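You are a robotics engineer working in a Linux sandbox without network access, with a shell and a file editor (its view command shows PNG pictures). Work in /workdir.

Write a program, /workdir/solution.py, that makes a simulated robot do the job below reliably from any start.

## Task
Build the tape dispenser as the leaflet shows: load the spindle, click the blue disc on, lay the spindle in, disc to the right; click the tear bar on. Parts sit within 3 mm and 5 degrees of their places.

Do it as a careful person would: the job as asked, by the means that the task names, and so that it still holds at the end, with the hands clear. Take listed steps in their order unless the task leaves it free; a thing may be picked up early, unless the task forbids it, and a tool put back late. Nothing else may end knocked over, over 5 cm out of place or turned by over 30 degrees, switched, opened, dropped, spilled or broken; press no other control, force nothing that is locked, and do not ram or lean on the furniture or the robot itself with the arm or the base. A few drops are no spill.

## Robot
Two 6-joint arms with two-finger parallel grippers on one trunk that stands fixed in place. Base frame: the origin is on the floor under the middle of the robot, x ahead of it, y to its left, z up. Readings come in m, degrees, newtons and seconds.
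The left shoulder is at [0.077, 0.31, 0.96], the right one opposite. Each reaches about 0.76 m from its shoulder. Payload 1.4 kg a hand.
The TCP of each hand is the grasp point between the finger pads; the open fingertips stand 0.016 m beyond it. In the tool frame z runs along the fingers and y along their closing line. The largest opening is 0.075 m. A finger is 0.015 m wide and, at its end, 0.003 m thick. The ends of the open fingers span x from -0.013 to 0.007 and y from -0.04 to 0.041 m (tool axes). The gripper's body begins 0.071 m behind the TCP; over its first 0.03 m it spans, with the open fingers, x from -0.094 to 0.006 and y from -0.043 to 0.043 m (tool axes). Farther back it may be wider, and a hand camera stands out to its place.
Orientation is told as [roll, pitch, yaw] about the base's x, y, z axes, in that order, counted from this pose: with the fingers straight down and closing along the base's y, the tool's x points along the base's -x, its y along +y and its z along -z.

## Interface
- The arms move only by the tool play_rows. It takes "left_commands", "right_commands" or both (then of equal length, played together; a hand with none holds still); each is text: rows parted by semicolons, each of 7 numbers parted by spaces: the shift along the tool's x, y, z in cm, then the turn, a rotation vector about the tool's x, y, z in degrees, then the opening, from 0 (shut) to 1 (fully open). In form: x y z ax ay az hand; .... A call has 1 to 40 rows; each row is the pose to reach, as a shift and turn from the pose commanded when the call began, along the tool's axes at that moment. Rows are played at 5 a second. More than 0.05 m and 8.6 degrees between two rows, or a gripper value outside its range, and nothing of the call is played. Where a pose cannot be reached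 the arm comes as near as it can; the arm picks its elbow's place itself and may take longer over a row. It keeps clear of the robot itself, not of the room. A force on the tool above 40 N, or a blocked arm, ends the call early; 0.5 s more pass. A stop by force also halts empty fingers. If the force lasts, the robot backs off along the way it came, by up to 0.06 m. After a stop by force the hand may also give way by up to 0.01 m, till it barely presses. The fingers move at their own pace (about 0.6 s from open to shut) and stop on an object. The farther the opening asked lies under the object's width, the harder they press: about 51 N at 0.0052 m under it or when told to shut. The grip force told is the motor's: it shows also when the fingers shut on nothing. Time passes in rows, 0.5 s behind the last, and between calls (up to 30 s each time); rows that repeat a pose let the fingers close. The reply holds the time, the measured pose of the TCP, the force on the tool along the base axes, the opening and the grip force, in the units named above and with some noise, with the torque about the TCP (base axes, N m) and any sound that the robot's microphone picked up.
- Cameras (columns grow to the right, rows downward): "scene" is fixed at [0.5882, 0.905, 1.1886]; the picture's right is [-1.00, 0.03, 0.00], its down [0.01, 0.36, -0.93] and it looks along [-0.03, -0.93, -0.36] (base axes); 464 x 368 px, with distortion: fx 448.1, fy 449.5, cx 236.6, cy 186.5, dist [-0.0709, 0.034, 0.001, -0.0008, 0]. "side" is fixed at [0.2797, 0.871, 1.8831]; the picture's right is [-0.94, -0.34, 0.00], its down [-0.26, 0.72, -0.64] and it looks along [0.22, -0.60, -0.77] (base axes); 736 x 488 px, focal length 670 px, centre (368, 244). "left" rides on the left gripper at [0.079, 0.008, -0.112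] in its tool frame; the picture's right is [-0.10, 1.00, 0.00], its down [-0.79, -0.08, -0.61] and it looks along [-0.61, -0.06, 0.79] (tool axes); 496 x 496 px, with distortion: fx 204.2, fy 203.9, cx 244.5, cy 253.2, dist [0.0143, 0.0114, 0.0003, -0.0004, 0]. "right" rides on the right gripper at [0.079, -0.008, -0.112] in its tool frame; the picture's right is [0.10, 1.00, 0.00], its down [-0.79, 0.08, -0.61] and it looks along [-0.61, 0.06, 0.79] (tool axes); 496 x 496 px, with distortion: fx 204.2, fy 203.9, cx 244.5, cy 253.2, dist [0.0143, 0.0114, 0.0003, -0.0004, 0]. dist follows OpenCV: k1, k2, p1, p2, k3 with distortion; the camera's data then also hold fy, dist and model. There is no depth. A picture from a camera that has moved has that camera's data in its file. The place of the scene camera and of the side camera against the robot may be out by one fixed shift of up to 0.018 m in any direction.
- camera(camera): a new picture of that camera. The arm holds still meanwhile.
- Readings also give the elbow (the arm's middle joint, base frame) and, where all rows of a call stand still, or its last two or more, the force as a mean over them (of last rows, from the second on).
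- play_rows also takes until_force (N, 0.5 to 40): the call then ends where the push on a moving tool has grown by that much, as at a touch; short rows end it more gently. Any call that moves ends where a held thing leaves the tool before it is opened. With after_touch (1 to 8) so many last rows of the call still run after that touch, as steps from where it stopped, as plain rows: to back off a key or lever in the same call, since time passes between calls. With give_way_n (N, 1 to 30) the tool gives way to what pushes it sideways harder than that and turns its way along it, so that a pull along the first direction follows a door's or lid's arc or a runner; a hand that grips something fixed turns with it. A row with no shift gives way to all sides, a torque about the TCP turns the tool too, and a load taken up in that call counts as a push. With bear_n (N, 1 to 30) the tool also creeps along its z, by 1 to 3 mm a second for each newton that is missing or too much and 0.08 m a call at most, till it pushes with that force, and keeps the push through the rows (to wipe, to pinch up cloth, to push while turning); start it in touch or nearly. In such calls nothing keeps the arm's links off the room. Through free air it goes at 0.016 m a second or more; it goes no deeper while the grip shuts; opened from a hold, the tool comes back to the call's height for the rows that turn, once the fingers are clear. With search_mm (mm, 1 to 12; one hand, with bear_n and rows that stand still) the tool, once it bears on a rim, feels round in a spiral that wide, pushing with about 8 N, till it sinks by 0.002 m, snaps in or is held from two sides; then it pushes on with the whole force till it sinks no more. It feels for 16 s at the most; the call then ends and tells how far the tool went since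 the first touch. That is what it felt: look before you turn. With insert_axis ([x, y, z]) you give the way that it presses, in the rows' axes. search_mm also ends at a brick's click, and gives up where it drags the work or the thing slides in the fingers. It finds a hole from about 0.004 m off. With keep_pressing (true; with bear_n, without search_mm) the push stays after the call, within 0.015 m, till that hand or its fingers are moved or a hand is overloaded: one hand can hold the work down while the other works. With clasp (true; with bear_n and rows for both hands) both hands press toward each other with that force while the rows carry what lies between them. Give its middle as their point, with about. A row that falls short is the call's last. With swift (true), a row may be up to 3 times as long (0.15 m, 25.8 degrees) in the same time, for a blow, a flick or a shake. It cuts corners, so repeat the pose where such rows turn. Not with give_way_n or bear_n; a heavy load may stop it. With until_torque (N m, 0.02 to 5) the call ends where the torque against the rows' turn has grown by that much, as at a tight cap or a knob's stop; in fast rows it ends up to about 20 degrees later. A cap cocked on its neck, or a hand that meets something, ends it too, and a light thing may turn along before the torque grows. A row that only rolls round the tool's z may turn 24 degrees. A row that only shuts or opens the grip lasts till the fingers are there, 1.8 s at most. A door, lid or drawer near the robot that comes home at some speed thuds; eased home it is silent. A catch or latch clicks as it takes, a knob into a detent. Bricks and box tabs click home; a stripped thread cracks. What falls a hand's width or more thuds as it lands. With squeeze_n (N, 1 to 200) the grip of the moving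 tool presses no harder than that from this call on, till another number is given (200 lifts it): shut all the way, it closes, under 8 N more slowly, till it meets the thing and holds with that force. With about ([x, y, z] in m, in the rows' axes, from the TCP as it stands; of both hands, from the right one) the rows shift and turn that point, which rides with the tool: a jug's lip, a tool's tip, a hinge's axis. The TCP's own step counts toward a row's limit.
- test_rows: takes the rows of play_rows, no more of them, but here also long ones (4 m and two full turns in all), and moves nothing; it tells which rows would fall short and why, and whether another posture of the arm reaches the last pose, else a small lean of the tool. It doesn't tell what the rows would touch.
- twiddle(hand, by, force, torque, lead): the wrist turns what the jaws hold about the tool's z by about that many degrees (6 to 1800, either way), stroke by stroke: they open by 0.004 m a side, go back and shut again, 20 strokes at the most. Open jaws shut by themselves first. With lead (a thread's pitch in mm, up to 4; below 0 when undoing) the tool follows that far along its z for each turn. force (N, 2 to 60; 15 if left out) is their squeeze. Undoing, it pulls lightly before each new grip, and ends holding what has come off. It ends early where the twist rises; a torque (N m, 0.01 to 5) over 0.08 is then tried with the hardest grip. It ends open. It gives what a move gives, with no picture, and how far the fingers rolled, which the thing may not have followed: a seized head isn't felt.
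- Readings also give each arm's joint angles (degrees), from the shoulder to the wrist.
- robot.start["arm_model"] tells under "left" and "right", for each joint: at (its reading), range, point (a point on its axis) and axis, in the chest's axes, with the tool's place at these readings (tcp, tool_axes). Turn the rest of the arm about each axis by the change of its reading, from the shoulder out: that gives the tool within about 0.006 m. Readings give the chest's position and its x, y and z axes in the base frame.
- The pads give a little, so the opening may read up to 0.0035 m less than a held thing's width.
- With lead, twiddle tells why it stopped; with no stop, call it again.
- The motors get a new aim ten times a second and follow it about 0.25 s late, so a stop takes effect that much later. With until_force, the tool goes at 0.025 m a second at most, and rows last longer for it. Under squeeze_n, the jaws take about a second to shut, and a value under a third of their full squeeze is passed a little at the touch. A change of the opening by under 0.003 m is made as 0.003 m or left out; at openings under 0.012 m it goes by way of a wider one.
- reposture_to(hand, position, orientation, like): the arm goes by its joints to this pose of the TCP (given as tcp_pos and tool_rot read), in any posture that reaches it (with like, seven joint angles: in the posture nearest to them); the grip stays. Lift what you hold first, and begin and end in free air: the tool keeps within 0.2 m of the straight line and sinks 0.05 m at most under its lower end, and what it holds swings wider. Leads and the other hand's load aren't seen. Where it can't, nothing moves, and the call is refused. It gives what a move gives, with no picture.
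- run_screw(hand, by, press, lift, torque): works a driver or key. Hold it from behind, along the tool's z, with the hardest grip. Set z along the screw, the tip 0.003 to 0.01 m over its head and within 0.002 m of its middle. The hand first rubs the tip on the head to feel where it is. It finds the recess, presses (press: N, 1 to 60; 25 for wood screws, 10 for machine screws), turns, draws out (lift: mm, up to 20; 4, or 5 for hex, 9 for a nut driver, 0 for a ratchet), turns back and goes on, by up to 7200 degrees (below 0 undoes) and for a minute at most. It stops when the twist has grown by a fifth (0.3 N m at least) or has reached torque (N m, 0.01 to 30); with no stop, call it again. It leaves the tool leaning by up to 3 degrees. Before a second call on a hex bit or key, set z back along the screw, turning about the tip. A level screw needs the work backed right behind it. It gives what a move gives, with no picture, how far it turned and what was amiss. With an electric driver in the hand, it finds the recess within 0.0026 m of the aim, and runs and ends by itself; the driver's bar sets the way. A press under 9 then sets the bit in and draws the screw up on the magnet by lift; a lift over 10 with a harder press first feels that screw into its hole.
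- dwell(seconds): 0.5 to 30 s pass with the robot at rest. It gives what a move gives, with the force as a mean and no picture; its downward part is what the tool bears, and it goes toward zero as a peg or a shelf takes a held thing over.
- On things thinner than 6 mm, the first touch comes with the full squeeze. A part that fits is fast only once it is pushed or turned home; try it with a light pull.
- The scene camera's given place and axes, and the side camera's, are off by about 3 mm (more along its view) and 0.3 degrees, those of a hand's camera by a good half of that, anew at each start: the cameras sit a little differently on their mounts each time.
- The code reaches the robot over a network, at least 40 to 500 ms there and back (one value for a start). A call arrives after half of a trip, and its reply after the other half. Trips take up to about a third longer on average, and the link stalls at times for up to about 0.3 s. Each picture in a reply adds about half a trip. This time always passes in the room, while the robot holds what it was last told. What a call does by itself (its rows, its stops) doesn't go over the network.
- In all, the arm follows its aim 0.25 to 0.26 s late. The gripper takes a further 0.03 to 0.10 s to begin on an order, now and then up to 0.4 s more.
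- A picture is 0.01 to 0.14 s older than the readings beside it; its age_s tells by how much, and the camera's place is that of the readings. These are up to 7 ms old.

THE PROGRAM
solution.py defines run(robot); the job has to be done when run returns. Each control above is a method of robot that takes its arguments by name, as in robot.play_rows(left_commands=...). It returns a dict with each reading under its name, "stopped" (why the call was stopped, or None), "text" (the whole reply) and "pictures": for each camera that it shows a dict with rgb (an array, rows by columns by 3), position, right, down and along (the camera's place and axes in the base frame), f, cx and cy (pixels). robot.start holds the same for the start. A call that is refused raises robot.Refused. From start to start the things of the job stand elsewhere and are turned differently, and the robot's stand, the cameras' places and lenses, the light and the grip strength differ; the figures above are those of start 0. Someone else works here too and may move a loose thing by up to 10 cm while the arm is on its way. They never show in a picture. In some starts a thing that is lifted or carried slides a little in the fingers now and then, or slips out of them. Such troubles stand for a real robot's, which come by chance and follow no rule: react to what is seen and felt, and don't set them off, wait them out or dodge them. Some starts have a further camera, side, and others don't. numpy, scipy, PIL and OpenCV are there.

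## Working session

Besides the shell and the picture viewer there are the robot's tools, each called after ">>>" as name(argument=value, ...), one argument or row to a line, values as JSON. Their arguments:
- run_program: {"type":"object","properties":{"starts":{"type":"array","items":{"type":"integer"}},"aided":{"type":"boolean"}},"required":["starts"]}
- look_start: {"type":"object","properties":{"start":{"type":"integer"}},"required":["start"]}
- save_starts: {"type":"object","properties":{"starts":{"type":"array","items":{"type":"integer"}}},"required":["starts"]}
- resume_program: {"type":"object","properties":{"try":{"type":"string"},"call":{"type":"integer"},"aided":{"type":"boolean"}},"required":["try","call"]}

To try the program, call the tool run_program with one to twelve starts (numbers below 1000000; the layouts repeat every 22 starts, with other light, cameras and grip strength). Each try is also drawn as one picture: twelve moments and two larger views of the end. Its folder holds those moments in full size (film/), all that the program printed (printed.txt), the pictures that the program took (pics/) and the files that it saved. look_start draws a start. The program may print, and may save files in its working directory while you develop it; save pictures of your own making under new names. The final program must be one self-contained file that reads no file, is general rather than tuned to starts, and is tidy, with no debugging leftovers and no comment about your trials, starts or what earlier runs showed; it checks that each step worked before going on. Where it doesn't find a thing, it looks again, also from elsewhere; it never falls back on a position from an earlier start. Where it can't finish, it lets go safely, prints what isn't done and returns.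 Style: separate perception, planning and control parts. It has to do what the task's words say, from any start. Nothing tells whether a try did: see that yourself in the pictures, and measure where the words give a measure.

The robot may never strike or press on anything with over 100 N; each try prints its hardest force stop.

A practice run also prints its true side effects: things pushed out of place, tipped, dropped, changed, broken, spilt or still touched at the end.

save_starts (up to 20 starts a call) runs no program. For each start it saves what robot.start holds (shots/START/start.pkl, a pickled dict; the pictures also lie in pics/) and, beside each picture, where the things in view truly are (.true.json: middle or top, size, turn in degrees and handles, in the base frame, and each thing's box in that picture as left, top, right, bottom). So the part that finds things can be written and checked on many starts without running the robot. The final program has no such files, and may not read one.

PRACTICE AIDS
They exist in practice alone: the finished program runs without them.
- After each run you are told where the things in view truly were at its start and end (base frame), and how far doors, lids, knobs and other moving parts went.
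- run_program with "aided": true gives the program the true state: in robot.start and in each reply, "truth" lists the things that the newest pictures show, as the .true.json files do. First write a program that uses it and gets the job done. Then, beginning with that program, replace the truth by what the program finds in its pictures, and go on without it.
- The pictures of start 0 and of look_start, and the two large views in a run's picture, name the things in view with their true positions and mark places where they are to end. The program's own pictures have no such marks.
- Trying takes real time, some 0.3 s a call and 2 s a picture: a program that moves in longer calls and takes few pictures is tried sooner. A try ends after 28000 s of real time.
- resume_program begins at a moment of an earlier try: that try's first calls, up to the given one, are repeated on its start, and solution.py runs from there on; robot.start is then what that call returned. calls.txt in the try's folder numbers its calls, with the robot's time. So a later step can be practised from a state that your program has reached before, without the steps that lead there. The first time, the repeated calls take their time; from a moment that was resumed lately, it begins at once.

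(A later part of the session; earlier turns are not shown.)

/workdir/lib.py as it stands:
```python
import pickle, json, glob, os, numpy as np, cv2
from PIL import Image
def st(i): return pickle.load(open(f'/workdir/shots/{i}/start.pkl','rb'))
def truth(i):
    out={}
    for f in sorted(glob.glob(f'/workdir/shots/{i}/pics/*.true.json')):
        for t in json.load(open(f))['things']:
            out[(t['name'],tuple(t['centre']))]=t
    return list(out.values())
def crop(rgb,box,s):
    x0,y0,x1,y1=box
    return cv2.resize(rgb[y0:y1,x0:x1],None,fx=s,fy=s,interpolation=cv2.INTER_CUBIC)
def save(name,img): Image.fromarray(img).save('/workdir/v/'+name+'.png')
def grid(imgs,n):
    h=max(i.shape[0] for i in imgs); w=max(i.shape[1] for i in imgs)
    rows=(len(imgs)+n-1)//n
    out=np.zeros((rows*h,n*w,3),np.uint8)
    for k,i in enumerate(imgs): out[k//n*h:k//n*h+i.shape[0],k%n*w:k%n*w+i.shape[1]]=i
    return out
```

View /workdir/v/a.png

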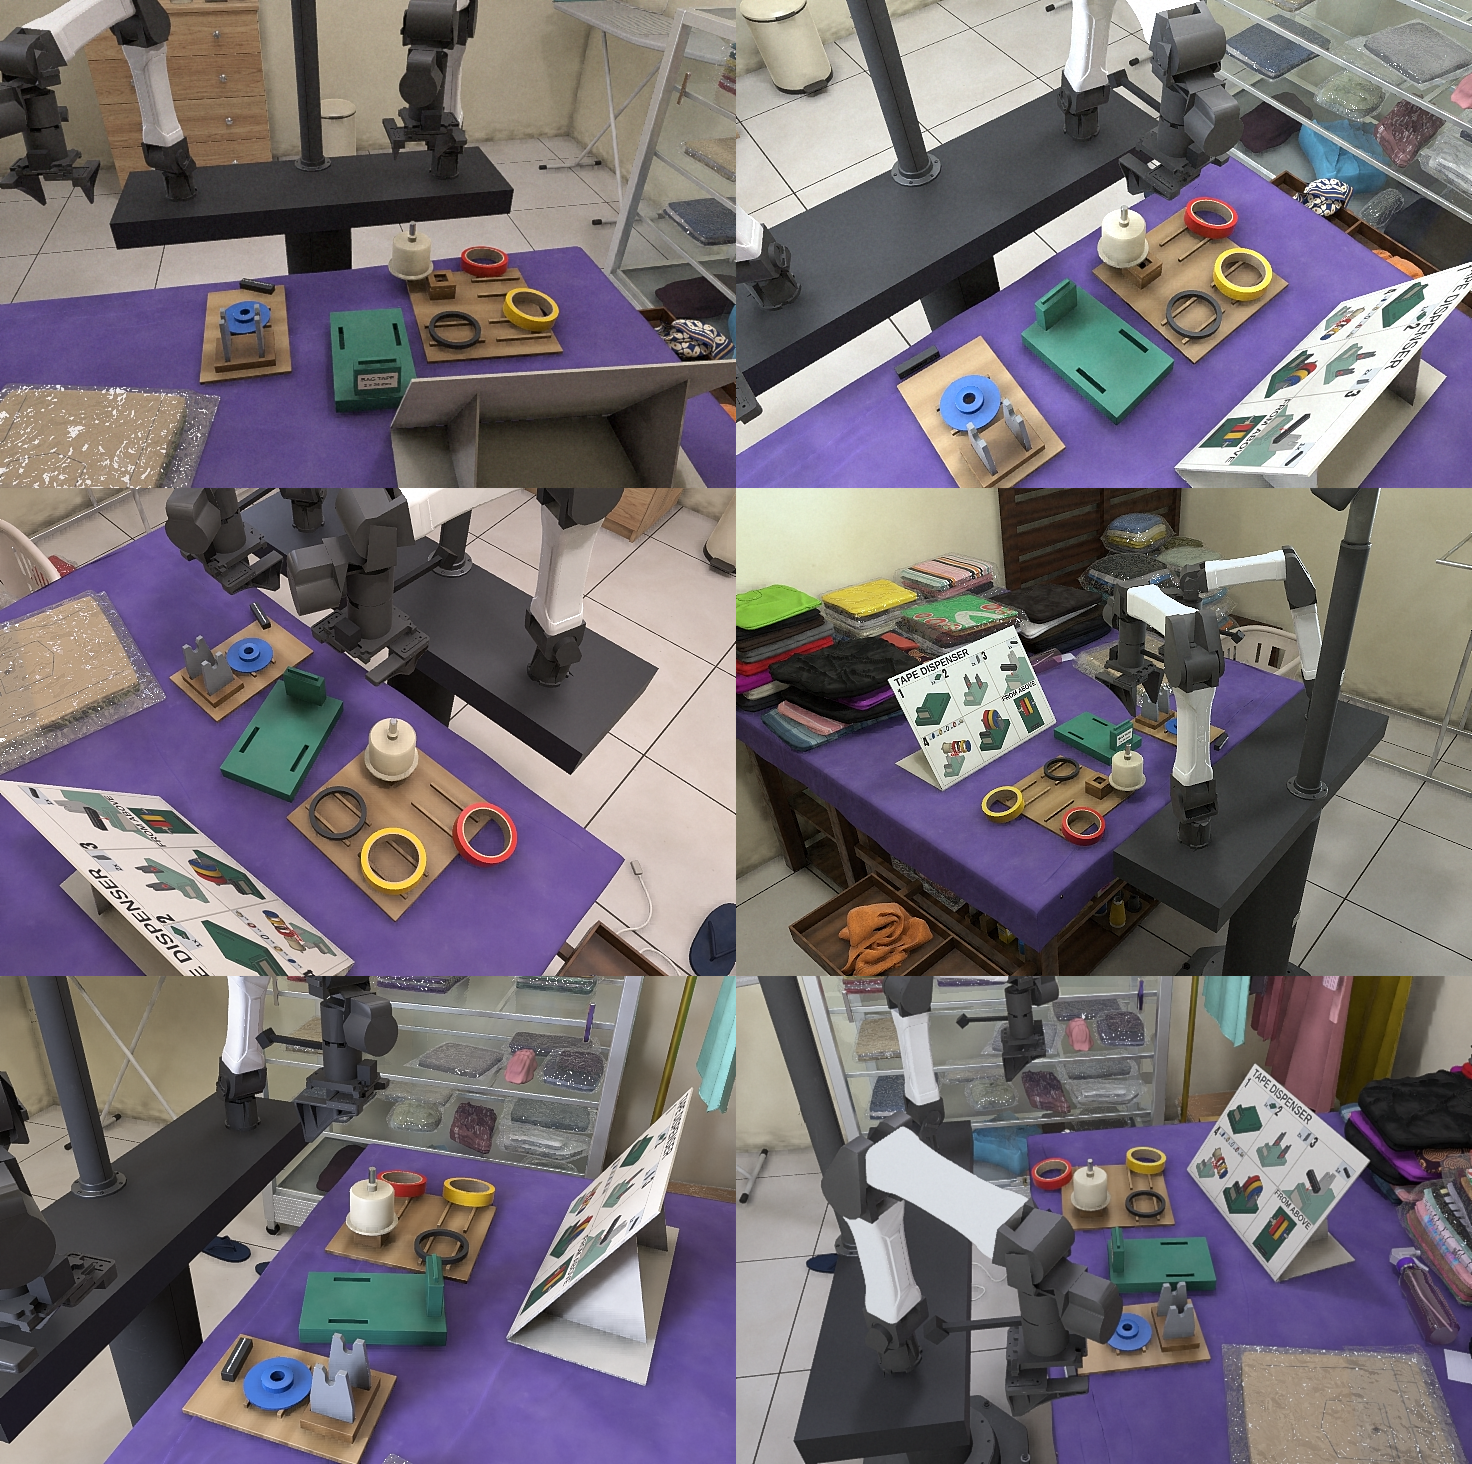

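View /workdir/v/b.png

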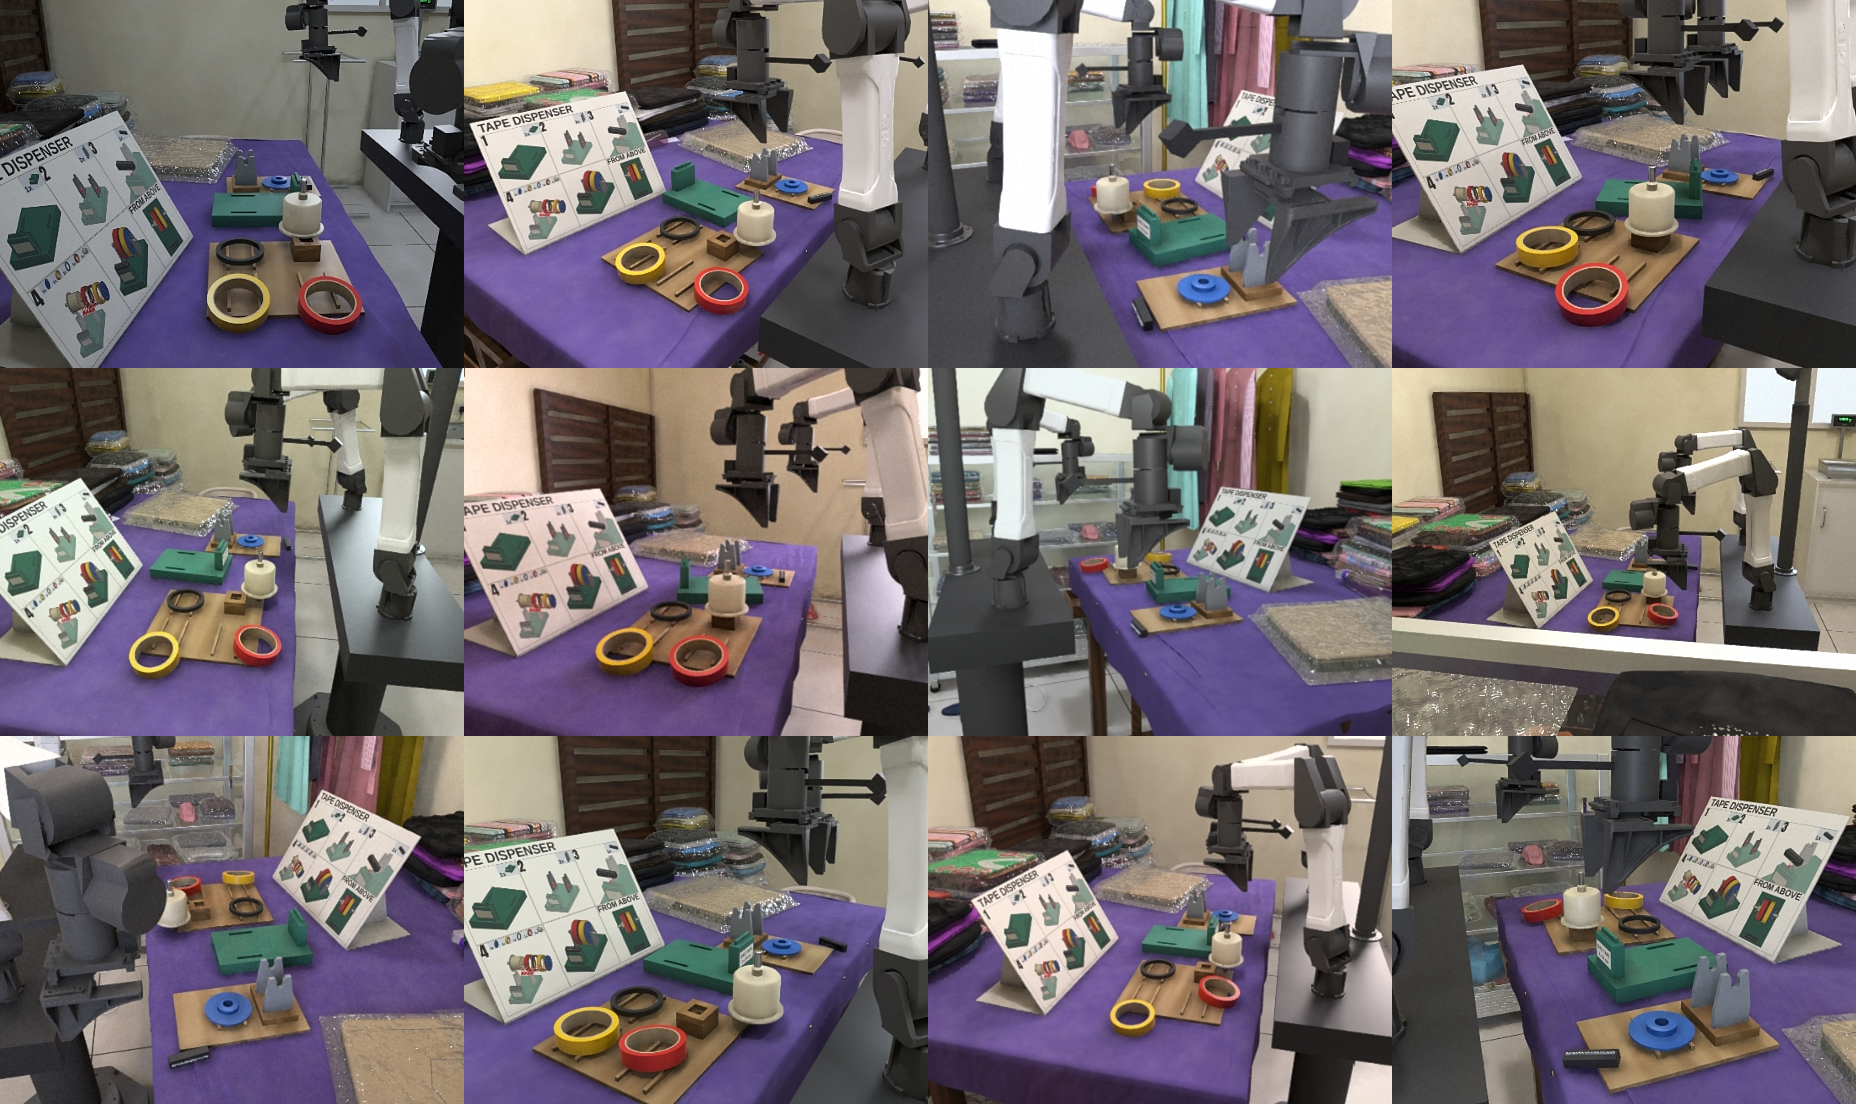

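>>> look_start(
  start=1,
)

```text
time_s: 0.0
left_tcp_pos: [0.2954, 0.1588, 1.0305]
left_tool_rot: [-0.8, -0.8, -0.6]
left_contact_force: [-0.7, -0.8, 1.0]
left_torque: [-0.04, -0.05, -0.02]
left_opening: 0.0749
left_gripper_force: 0.1
left_joint angles: [26.7, 9.1, 0.0, 83.0, 86.8, 89.6, 26.1]
left_elbow: [0.1149, 0.2719, 1.221]
right_tcp_pos: [0.2744, -0.4409, 0.9808]
right_tool_rot: [-0.5, 0.1, -0.5]
right_contact_force: [0.4, -1.3, 0.5]
right_torque: [-0.01, 0.02, 0.02]
right_opening: 0.0749
right_gripper_force: 0.2
right_joint angles: [-28.4, 4.8, 0.0, 99.5, 75.6, 90.5, -27.9]
right_elbow: [0.097, -0.3199, 1.2232]
chest position: [-0.0001, -0.0, 0.96]
chest axes: [[1.0, -0.0002, 0.0], [0.0002, 1.0, 0.0], [0.0, 0.0, 1.0]]
pictures: runs/003_start1/pics/000_scene.png, runs/003_start1/pics/000_right.png, runs/003_start1/pics/000_left.png, runs/003_start1/pics/000_side.png
```

```bash
cd /workdir; ls; ls runs runs/*
```

```text
lib.py
pics
runs
shots
start0
v
runs:
003_start1

runs/003_start1:
pics
```

View /workdir/runs/003_start1/pics/000_side.png

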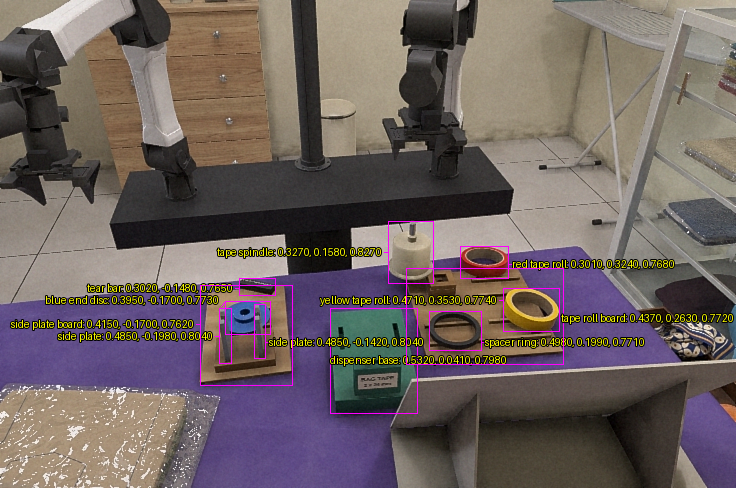

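```bash
cd /workdir; cat > kin.py <<'E'
import numpy as np
from scipy.spatial.transform import Rotation as Rot
DOWN=np.diag([-1.,1.,-1.])
def rv(v): return Rot.from_rotvec(v).as_matrix()
def rpy(r): return Rot.from_euler('xyz',r,degrees=True).as_matrix()@DOWN
def pose(R,p):
    T=np.eye(4); T[:3,:3]=R; T[:3,3]=p; return T
class Kin:
    def __init__(s,start,side):
        m=start['arm_model'][side]; k=[0,1,3,4,5,6]
        s.at=np.radians(m['at'])[k]; s.lim=np.radians(m['range'])[k]
        s.pt=np.array(m['point'])[k]+start['chest position']; s.ax=np.array(m['axis'])[k]
        s.ax/=np.linalg.norm(s.ax,axis=1)[:,None]
        s.T0=pose(Rot.from_matrix(np.array(m['tool_axes']).T).as_matrix(),np.array(m['tcp'])+start['chest position'])
    def fk(s,q,full=False):
        T=np.eye(4); P=[];A=[]
        for i in range(6):
            P.append(T[:3,:3]@s.pt[i]+T[:3,3]); A.append(T[:3,:3]@s.ax[i])
            R=rv(s.ax[i]*(q[i]-s.at[i])); T=T@pose(R,s.pt[i]-R@s.pt[i])
        T=T@s.T0
        return (T,np.array(P),np.array(A)) if full else T
    def ik(s,G,q=None):
        q=(s.at if q is None else q).copy()
        for it in range(60):
            T,P,A=s.fk(q,True)
            e=np.r_[G[:3,3]-T[:3,3],0.2*Rot.from_matrix(G[:3,:3]@T[:3,:3].T).as_rotvec()]
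            if np.linalg.norm(e)<1e-4: break
            J=np.r_[np.cross(A,T[:3,3]-P).T,0.2*A.T]
            dq=np.linalg.solve(J.T@J+1e-4*np.eye(6),J.T@e)
            q=np.clip(q+dq*min(1,0.4/np.abs(dq).max()),s.lim[:,0],s.lim[:,1])
        return q,np.linalg.norm(e)
E
python3 -c "
from lib import *; from kin import *
d=st(0); k=Kin(d,'left')
print(k.T0, rpy(d['left_tool_rot']))
T,P,A=k.fk(np.radians([0,0,90,0,90,0]),True); print(np.round(T,4),np.round(P,4),np.round(A,3))
np.set_printoptions(linewidth=200,suppress=True,precision=0)
for name,r in [('down',[0,0,0]),('pitch-30',[0,-30,0]),('pitch+30',[0,30,0]),('pitch45',[0,45,0]),('horiz fwd',[0,-90,0])]:
  for z in (0.77,0.87,0.95):
    print(name,z,[ (x,*np.round(np.degrees(q[1:4])).astype(int).tolist()) if e<1e-3 else (x,'-') for x in (0.2,0.25,0.3,0.4,0.5,0.55,0.6,0.65) for q,e in [k.ik(pose(rpy(r),[x,0.3,z]))]])
"

```

```text
[[-0.99990392 -0.00904064 -0.01050821  0.2647    ]
 [-0.00905902  0.99995752  0.00170266  0.4534    ]
 [ 0.01049238  0.00179769 -0.99994334  0.9799    ]
 [ 0.          0.          0.          1.        ]] [[-0.99990709 -0.00870825 -0.0104866 ]
 [-0.00872606  0.99996056  0.00165388]
 [ 0.01047178  0.00174523 -0.99994365]]
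[[-0.      0.      1.      0.5653]
 [ 0.      1.     -0.      0.2997]
 [-1.      0.     -0.      1.24  ]
 [ 0.      0.      0.      1.    ]] [[0.06   0.2997 0.9191]
 [0.08   0.2996 0.96  ]
 [0.08   0.2997 1.224 ]
 [0.325  0.2996 1.284 ]
 [0.399  0.2997 1.3235]
 [0.4344 0.2997 1.284 ]] [[ 0.  0. -1.]
 [-0.  1.  0.]
 [-0.  1. -0.]
 [-0.  1. -0.]
 [ 0.  0.  1.]
 [-1.  0.  0.]]
down 0.77 [(0.2, 6, 155, 19), (0.25, 15, 143, 22), (0.3, 23, 131, 26), (0.4, 39, 103, 38), (0.5, 59, 64, 56), (0.55, 84, 15, 81), (0.6, '-'), (0.65, '-')]
down 0.87 [(0.2, -14, 143, 52), (0.25, -2, 133, 50), (0.3, 8, 122, 50), (0.4, 28, 94, 57), (0.5, 53, 52, 75), (0.55, '-'), (0.6, '-'), (0.65, '-')]
down 0.95 [(0.2, -19, 127, 72), (0.25, -8, 119, 69), (0.3, 3, 108, 69), (0.4, 25, 81, 74), (0.5, '-'), (0.55, '-'), (0.6, '-'), (0.65, '-')]
pitch-30 0.77 [(0.2, '-'), (0.25, -7, 172, -15), (0.3, 4, 162, -16), (0.4, 21, 138, -9), (0.5, 36, 111, 3), (0.55, 44, 96, 10), (0.6, 54, 77, 19), (0.65, 67, 51, 32)]
pitch-30 0.87 [(0.2, -54, 161, 43), (0.25, -35, 156, 29), (0.3, -20, 149, 21), (0.4, 4, 129, 17), (0.5, 24, 104, 23), (0.55, 34, 88, 28), (0.6, 46, 68, 36), (0.65, 64, 35, 51)]
pitch-30 0.95 [(0.2, -52, 143, 59), (0.25, -38, 139, 49), (0.3, -25, 133, 42), (0.4, -2, 116, 36), (0.5, 19, 91, 40), (0.55, 31, 74, 45), (0.6, 45, 50, 54), (0.65, '-')]
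pitch+30 0.77 [(0.2, 35, 129, 46), (0.25, 42, 115, 53), (0.3, 49, 100, 62), (0.4, 69, 58, 83), (0.5, '-'), (0.55, '-'), (0.6, '-'), (0.65, '-')]
pitch+30 0.87 [(0.2, 18, 124, 68), (0.25, 27, 111, 73), (0.3, 36, 96, 78), (0.4, '-'), (0.5, '-'), (0.55, '-'), (0.6, '-'), (0.65, '-')]
pitch+30 0.95 [(0.2, 9, 115, 87), (0.25, '-'), (0.3, '-'), (0.4, '-'), (0.5, '-'), (0.55, '-'), (0.6, '-'), (0.65, '-')]
pitch45 0.77 [(0.2, 50, 116, 60), (0.25, 56, 101, 69), (0.3, 63, 83, 79), (0.4, '-'), (0.5, '-'), (0.55, '-'), (0.6, '-'), (0.65, '-')]
pitch45 0.87 [(0.2, 32, 116, 77), (0.25, 40, 101, 84), (0.3, '-'), (0.4, '-'), (0.5, '-'), (0.55, '-'), (0.6, '-'), (0.65, '-')]
pitch45 0.95 [(0.2, '-'), (0.25, '-'), (0.3, '-'), (0.4, '-'), (0.5, '-'), (0.55, '-'), (0.6, '-'), (0.65, '-')]
horiz fwd 0.77 [(0.2, '-'), (0.25, '-'), (0.3, '-'), (0.4, '-'), (0.5, '-'), (0.55, '-'), (0.6, '-'), (0.65, 69, 105, -85)]
horiz fwd 0.87 [(0.2, '-'), (0.25, '-'), (0.3, '-'), (0.4, '-'), (0.5, '-'), (0.55, '-'), (0.6, 45, 127, -82), (0.65, 50, 113, -73)]
horiz fwd 0.95 [(0.2, '-'), (0.25, '-'), (0.3, '-'), (0.4, -6, 175, -79), (0.5, 13, 152, -76), (0.55, 21, 140, -71), (0.6, 28, 128, -66), (0.65, 36, 114, -59)]
```

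```bash
cd /workdir; cat > ex_base.py <<'E'
import pickle, os
class Arm:
    def __init__(s,robot,side):
        s.r=robot; s.side=side; s.kin=Kin(robot.start,side); s.open=1.0
        s.note(robot.start); s.cmd=s.T.copy()
    def note(s,rep):
        s.rep=rep; s.T=pose(rpy(rep[s.side+'_tool_rot']),rep[s.side+'_tcp_pos'])
        s.q=np.radians(rep[s.side+'_joint angles'])[[0,1,3,4,5,6]]
    def rows(s,G,step=0.04,turn=8,hold=0):
        D=np.linalg.inv(s.cmd)@G; v=np.degrees(Rot.from_matrix(D[:3,:3]).as_rotvec())
        n=int(max(1,np.ceil(np.linalg.norm(D[:3,3])/step),np.ceil(np.linalg.norm(v)/turn)))
        return ';'.join(' '.join('%.4f'%x for x in np.r_[D[:3,3]*100*min(1,k/n),v*min(1,k/n),s.open]) for k in range(1,n+1+hold))
    def go(s,G,step=0.04,turn=8,hold=0,**kw):
        rep=s.r.play_rows(**{s.side+'_commands':s.rows(G,step,turn,hold)},**kw); s.note(rep); s.cmd=G.copy()
        print(s.side,'t %.1f'%rep['time_s'],'goal',np.round(G[:3,3],3),'err mm',np.round((s.T[:3,3]-G[:3,3])*1000,1),'deg',np.round(np.degrees(Rot.from_matrix(s.T[:3,:3]@G[:3,:3].T).as_rotvec()),1),'F',rep[s.side+'_contact_force'],'op',rep[s.side+'_opening'],rep['stopped'] or '',list(rep.get('pictures',{})))
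        return rep
N=[0]
def shot(robot,cam):
    rep=robot.camera(camera=cam)
    pickle.dump(dict(rep),open('shot_%03d_%s.pkl'%(N[0],cam),'wb')); N[0]+=1
    return rep
CAM=np.array([0.079,0,-0.112]); LOOK=np.array([-0.61,0,0.79])
def look_pose(arm,target,dist,ori):
    R=rpy(ori); return pose(R,np.array(target)-R@(CAM+dist*LOOK))
E
cat > ex1.py <<'E'
def run(robot):
    L=Arm(robot,'left'); R=Arm(robot,'right')
    tr={}
    for t in robot.start['truth']: tr.setdefault(t['name'],np.array(t['centre']))
    print(robot.start['truth'])
    first=True
    def view(a,target,dist,ori):
        nonlocal first
        G=look_pose(a,target,dist,ori)
        q,e=a.kin.ik(G,a.q)
        if e>1e-3: print('unreachable',target,ori); return
        rep=a.go(G,hold=1)
        if first: print(rep['text']); print(rep.keys()); first=False
        shot(robot,a.side)
    hl=L.cmd.copy(); hr=R.cmd.copy()
    for n,d in (('tear bar',0.19),('blue end disc',0.2)):
        for ori in ([0,10,0],[0,0,50],[0,0,-50],[0,25,0]): view(R,tr[n],d,ori)
    for ori in ([0,0,0],[0,-10,60],[0,-10,90],[0,-10,-60],[0,-10,-90]): view(R,tr['side plate']+[0,-0.02,0.02],0.23,ori)
    shot(robot,'side'); shot(robot,'scene')
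    b=tr['dispenser base']
    for ori in ([0,0,30],[0,-15,0],[0,-10,70]): view(R,b,0.28,ori)
    for ori in ([0,0,30],[0,-25,0],[0,0,90],[0,10,-20]): view(R,b+[-0.08,0,0.03],0.2,ori)
    R.go(hr)
    for ori in ([0,0,0],[0,-20,0],[0,0,-60],[0,-20,-90],[0,15,0]): view(L,tr['tape spindle']+[0,0,0.03],0.25,ori)
    for n in ('spacer ring','yellow tape roll','red tape roll'):
        for ori in ([0,-10,0],[0,-10,-50]): view(L,tr[n],0.23,ori)
    shot(robot,'side'); shot(robot,'scene')
    L.go(hl)
E
cat kin.py ex_base.py ex1.py > solution.py
```

```text
(no output)
```

>>> run_program(
  starts=[0],
  aided=true,
)

```text
start 0: the program ran to its end; ended at 81 s after 62 calls; force stops 0; side effects: none; picture: runs/004_start0/film.png
truly, at the start (base frame, m): dispenser base middle [0.514, -0.053, 0.798], turned -92.0 degrees; side plate middle [0.535, -0.192, 0.804], turned -90.0 degrees; side plate middle [0.535, -0.248, 0.804], turned -90.0 degrees; tape spindle middle [0.441, 0.104, 0.827], turned 88.0 degrees; red tape roll middle [0.433, 0.326, 0.773], turned -178.0 degrees; yellow tape roll middle [0.575, 0.317, 0.774], turned -59.0 degrees; spacer ring middle [0.565, 0.15, 0.771], turned -90.0 degrees; blue end disc middle [0.445, -0.22, 0.773], turned -90.0 degrees; tear bar middle [0.37, -0.22, 0.765], turned -90.0 degrees; tape roll board middle [0.5, 0.21, 0.772], turned -90.0 degrees; side plate board middle [0.465, -0.22, 0.762], turned -90.0 degrees
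truly, at the end (base frame, m): dispenser base middle [0.514, -0.053, 0.798], turned -92.0 degrees; side plate middle [0.535, -0.192, 0.804], turned -90.0 degrees; side plate middle [0.535, -0.248, 0.804], turned -90.0 degrees; tape spindle middle [0.365, 0.047, 0.791], turned 152.0 degrees; red tape roll middle [0.433, 0.326, 0.773], turned -178.0 degrees; yellow tape roll middle [0.574, 0.317, 0.774], turned -59.0 degrees; spacer ring middle [0.565, 0.15, 0.771], turned -90.0 degrees; blue end disc middle [0.445, -0.22, 0.773], turned -90.0 degrees; tear bar middle [0.37, -0.22, 0.765], turned -90.0 degrees; tape roll board middle [0.5, 0.21, 0.772], turned -90.0 degrees; side plate board middle [0.465, -0.22, 0.762], turned -90.0 degrees
 0.882] err mm [ 1.2 -1.5  1.8] deg [-0.3 -0.5 -0.9] F [-8.6, 1.3, -0.7] op 0.0749  []
right t 30.5 goal [ 0.499 -0.149  0.882] err mm [ 1.2  1.3 -1.5] deg [0.4 0.  0.7] F [5.3, 1.0, 0.1] op 0.0749  []
unreachable [ 0.535 -0.212  0.824] [0, -10, -90]
right t 34.3 goal [ 0.434 -0.099  0.907] err mm [2.4 0.5 0.1] deg [-0.1 -0.6 -1. ] F [1.2, 0.0, 0.6] op 0.0749  []
right t 36.3 goal [ 0.397 -0.053  0.88 ] err mm [-2.4 -1.1 -1.8] deg [-0.   0.8  1.1] F [5.2, 4.3, 0.4] op 0.0749  []
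right t 39.1 goal [ 0.477 -0.156  0.89 ] err mm [ 0.8 -0.1  0.8] deg [-0.1 -0.6 -1.1] F [-6.7, -1.5, -0.9] op 0.0749  []
right t 41.3 goal [ 0.397 -0.074  0.874] err mm [1.9 1.3 0.5] deg [ 0.6 -0.1  1. ] F [-3.0, -1.5, -0.6] op 0.0749  []
right t 43.5 goal [ 0.376 -0.053  0.852] err mm [-2.2 -1.  -1.9] deg [-0.   1.1  0.7] F [4.1, 2.9, -1.0] op 0.0749  []
right t 46.9 goal [ 0.434 -0.096  0.874] err mm [0.9 0.8 0.9] deg [ 0.1 -0.6 -1.1] F [-6.0, -3.5, -0.5] op 0.0749  []
right t 50.7 goal [ 0.402 -0.041  0.881] err mm [ 0.5 -1.5 -2.7] deg [-0.3  0.   0.9] F [6.8, 4.1, 0.2] op 0.0749  []
right t 53.9 goal [ 0.254 -0.466  1.022] err mm [ 3.   2.3 -1.6] deg [-0.2 -0.8 -2. ] F [-2.8, 1.3, -2.3] op 0.0749  []
left t 56.7 goal [0.368 0.104 0.942] err mm [-0.2 -1.2 -0.6] deg [-0.7 -0.3 -0.7] F [-4.3, 2.4, -1.1] op 0.0749  []
left t 58.3 goal [0.343 0.104 0.912] err mm [-4.6  0.  -1.3] deg [ 0.1  1.3 -0.5] F [3.6, -2.4, 0.4] op 0.0749  []
left t 60.9 goal [0.404 0.168 0.942] err mm [ 1.6 -1.   0.8] deg [ 0.1 -0.9  0.7] F [-5.8, 1.7, -1.8] op 0.0749  []
left t 62.9 goal [0.441 0.202 0.912] err mm [-1.8  2.5  0.7] deg [0.9 0.3 0.9] F [1.7, -0.9, 1.0] op 0.0749  []
unreachable [0.441 0.104 0.857] [0, 15, 0]
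left t 66.4 goal [0.493 0.15  0.829] err mm [ 1.3 -1.   0.9] deg [-0.6 -0.4 -1. ] F [-6.4, 2.4, -0.3] op 0.0749  []
left t 68.8 goal [0.518 0.206 0.829] err mm [1.7 0.4 1.7] deg [ 0.4 -0.4  1. ] F [-5.9, 1.0, 0.1] op 0.0749  []
left t 71.2 goal [0.503 0.317 0.832] err mm [-2.4 -1.3 -2.3] deg [-0.3  0.4 -0.6] F [6.3, 0.8, -0.5] op 0.0749  []
left t 73.6 goal [0.528 0.373 0.832] err mm [1.8 0.6 1.1] deg [ 0.4 -0.5  0.7] F [-7.5, -1.3, -0.1] op 0.0749  []
left t 76.0 goal [0.361 0.326 0.831] err mm [-2.4 -0.5 -1. ] deg [-0.5  0.7 -0.7] F [4.1, 0.7, -1.1] op 0.0749  []
left t 78.5 goal [0.386 0.382 0.831] err mm [0.4 0.5 0.1] deg [ 0.4 -0.2  0.7] F [-4.6, -0.9, 0.2] op 0.0749  []
left t 81.0 goal [0.265 0.454 0.98 ] err mm [ 5.5  1.7 -2.8] deg [ 0.1 -1.  -1.3] F [0.2, 0.1, -1.8] op 0.0749  []
```

```bash
cd /workdir; ls runs/004_start0 runs/004_start0/film | tr '\n' ' '; head -c 5000 runs/004_start0/printed.txt | tail -c 2600; cat >> lib.py <<'E'
def shots(run): 
    return [(os.path.basename(f)[5:-4],pickle.load(open(f,'rb'))) for f in sorted(glob.glob(f'/workdir/runs/{run}/**/shot_*.pkl',recursive=True))]
def pic(s): return list(s[1]['pictures'].values())[0]
def label(img,t):
    img=img.copy(); cv2.putText(img,t,(4,16),cv2.FONT_HERSHEY_SIMPLEX,0.55,(255,255,0),1,cv2.LINE_AA); return img
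E
python3 -c "
from lib import *
S=shots('004_start0'); print([s[0] for s in S])
H=[s for s in S if 'left' in s[0] or 'right' in s[0]]
save('a',grid([label(pic(s)['rgb'][40:400],s[0]) for s in H[:16]],4))
save('b',grid([label(pic(s)['rgb'][40:400],s[0]) for s in H[16:]],4))
"
```

```text
runs/004_start0: calls.txt film film.png pics printed.txt shot_000_right.pkl shot_001_right.pkl shot_002_right.pkl shot_003_right.pkl shot_004_right.pkl shot_005_right.pkl shot_006_right.pkl shot_007_right.pkl shot_008_right.pkl shot_009_right.pkl shot_010_right.pkl shot_011_side.pkl shot_012_scene.pkl shot_013_right.pkl shot_014_right.pkl shot_015_right.pkl shot_016_right.pkl shot_017_right.pkl shot_018_right.pkl shot_019_right.pkl shot_020_left.pkl shot_021_left.pkl shot_022_left.pkl shot_023_left.pkl shot_024_left.pkl shot_025_left.pkl shot_026_left.pkl shot_027_left.pkl shot_028_left.pkl shot_029_left.pkl shot_030_side.pkl shot_031_scene.pkl solution.py  runs/004_start0/film: 00_0s.png 01_5s.png 02_19s.png 03_24s.png 04_31s.png 05_36s.png 06_47s.png 07_54s.png 08_66s.png 09_74s.png 10_79s.png 11_81s.png est axes: [[1.0, 0.0, 0.0], [0.0, 1.0, 0.0], [0.0, 0.0, 1.0]]
dict_keys(['stopped', 'text', 'time_s', 'left_tcp_pos', 'left_tool_rot', 'left_contact_force', 'left_torque', 'left_opening', 'left_gripper_force', 'left_joint angles', 'left_elbow', 'right_tcp_pos', 'right_tool_rot', 'right_contact_force', 'right_torque', 'right_opening', 'right_gripper_force', 'right_joint angles', 'right_elbow', "right joints allow a turn about the tool's z of", 'chest position', 'chest axes', 'truth', 'pictures'])
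right t 5.2 goal [ 0.346 -0.248  0.803] err mm [-2.6 -0.  -1.2] deg [ 0.2  0.6 -0.7] F [3.4, 1.0, -0.7] op 0.0749  []
right t 8.9 goal [ 0.346 -0.192  0.803] err mm [-1.7 -0.7 -1.1] deg [0.2 0.7 1.1] F [2.9, 0.4, -2.6] op 0.0749  []
right t 11.3 goal [ 0.353 -0.22   0.815] err mm [ 2.2  0.6 -0.6] deg [-0.1 -0.8 -0.9] F [-1.5, -0.4, 0.9] op 0.0749  []
right t 12.7 goal [ 0.411 -0.22   0.826] err mm [-3.8  1.  -1.3] deg [ 0.1  0.9 -0.1] F [-0.7, -0.2, -1.5] op 0.0749  []
right t 15.1 goal [ 0.417 -0.253  0.819] err mm [-2.4  0.7 -1.6] deg [-0.1  0.7 -1.1] F [4.8, 0.7, -1.1] op 0.0749  []
right t 18.7 goal [ 0.417 -0.187  0.819] err mm [-2.  -1.  -1.4] deg [0.1 0.8 0.8] F [4.8, 0.4, -1.5] op 0.0749  []
unreachable [ 0.445 -0.22   0.773] [0, 25, 0]
right t 21.2 goal [ 0.474 -0.212  0.894] err mm [1.1 1.2 0.5] deg [ 0.3 -0.8 -0.9] F [-7.4, -1.5, -0.8] op 0.0749  []
right t 23.8 goal [ 0.499 -0.275  0.882] err mm [-1.9 -1.3 -1.5] deg [-0.5  0.5 -1.1] F [6.2, 0.5, 0.2] op 0.0749  []
right t 25.7 goal [ 0.535 -0.284  0.882] err mm [ 1.2 -1.5  1.8] deg [-0.3 -0.5 -0.9] F [-8.6, 1.3, -0.7] op 0.0749  []
right t 30.5 goal [ 0.499 -0.149  0.882] err mm [ 1.2  1.3 -1.5] deg [0.4 0.  0.7] F [5.3, 1.0, 0.1] op 0.0749  []
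unreachable [ 0.535 -0.212  0.824] [0, -10, -90]
right t 34.3 goal [ 0.434 -0.099  0.907] err mm [2.4 0.5 0.1] deg [-0.1 -0.6 -1. ] F [1.2, 0.0, 0.6] op 0.0749  []
right t 36.3 goal [ 0.397 -0.053  0.88 ] err mm [-2.4 -1.1 -1.8] deg [-0.   0.8  1.1] F [5.2, 4.3, 0.4] op 0.0749  []
right t 39.1 goal [ 0.477 -0.156  0.89 ] err mm [ 0.8 -0.1  0.8] deg [-0.1 -0.6 -1.1] F [-6.7, -1.5, -0.9] op 0.0749  []
right t 41.3 goal [ 0.397 -0.074  0.874] err mm [1.9 1.3 0.5] deg [ 0.6 -0.1  1. ] F [-3.0, -1.5, -0.6] op 0.0749  []
right t 43.5 goal [ 0.376 -0.053  0.852] err mm [-2.2 -1.  -1.9] deg [-0.   1.1  0.7] F [4.1, 2.9, -1.0] op 0.0749  []
right t 46.9 goal [ 0.434 -0.096  0.874] err mm [0.9 0.8 0.9] deg [ 0.1 -0.6 -1.1] F [-6.0, -3.5, -0.5] op 0.0749  []
right t 50.7 goal [ 0.402 -0.041  0.881] err mm [ 0.5 -1.5 -2.7] deg [-0.3  0.   0.9] F [6.8, 4.1, 0.2] op 0.0749  ['000_right', '001_right', '002_right', '003_right', '004_right', '005_right', '006_right', '007_right', '008_right', '009_right', '010_right', '011_side', '012_scene', '013_right', '014_right', '015_right', '016_right', '017_right', '018_right', '019_right', '020_left', '021_left', '022_left', '023_left', '024_left', '025_left', '026_left', '027_left', '028_left', '029_left', '030_side', '031_scene']
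```

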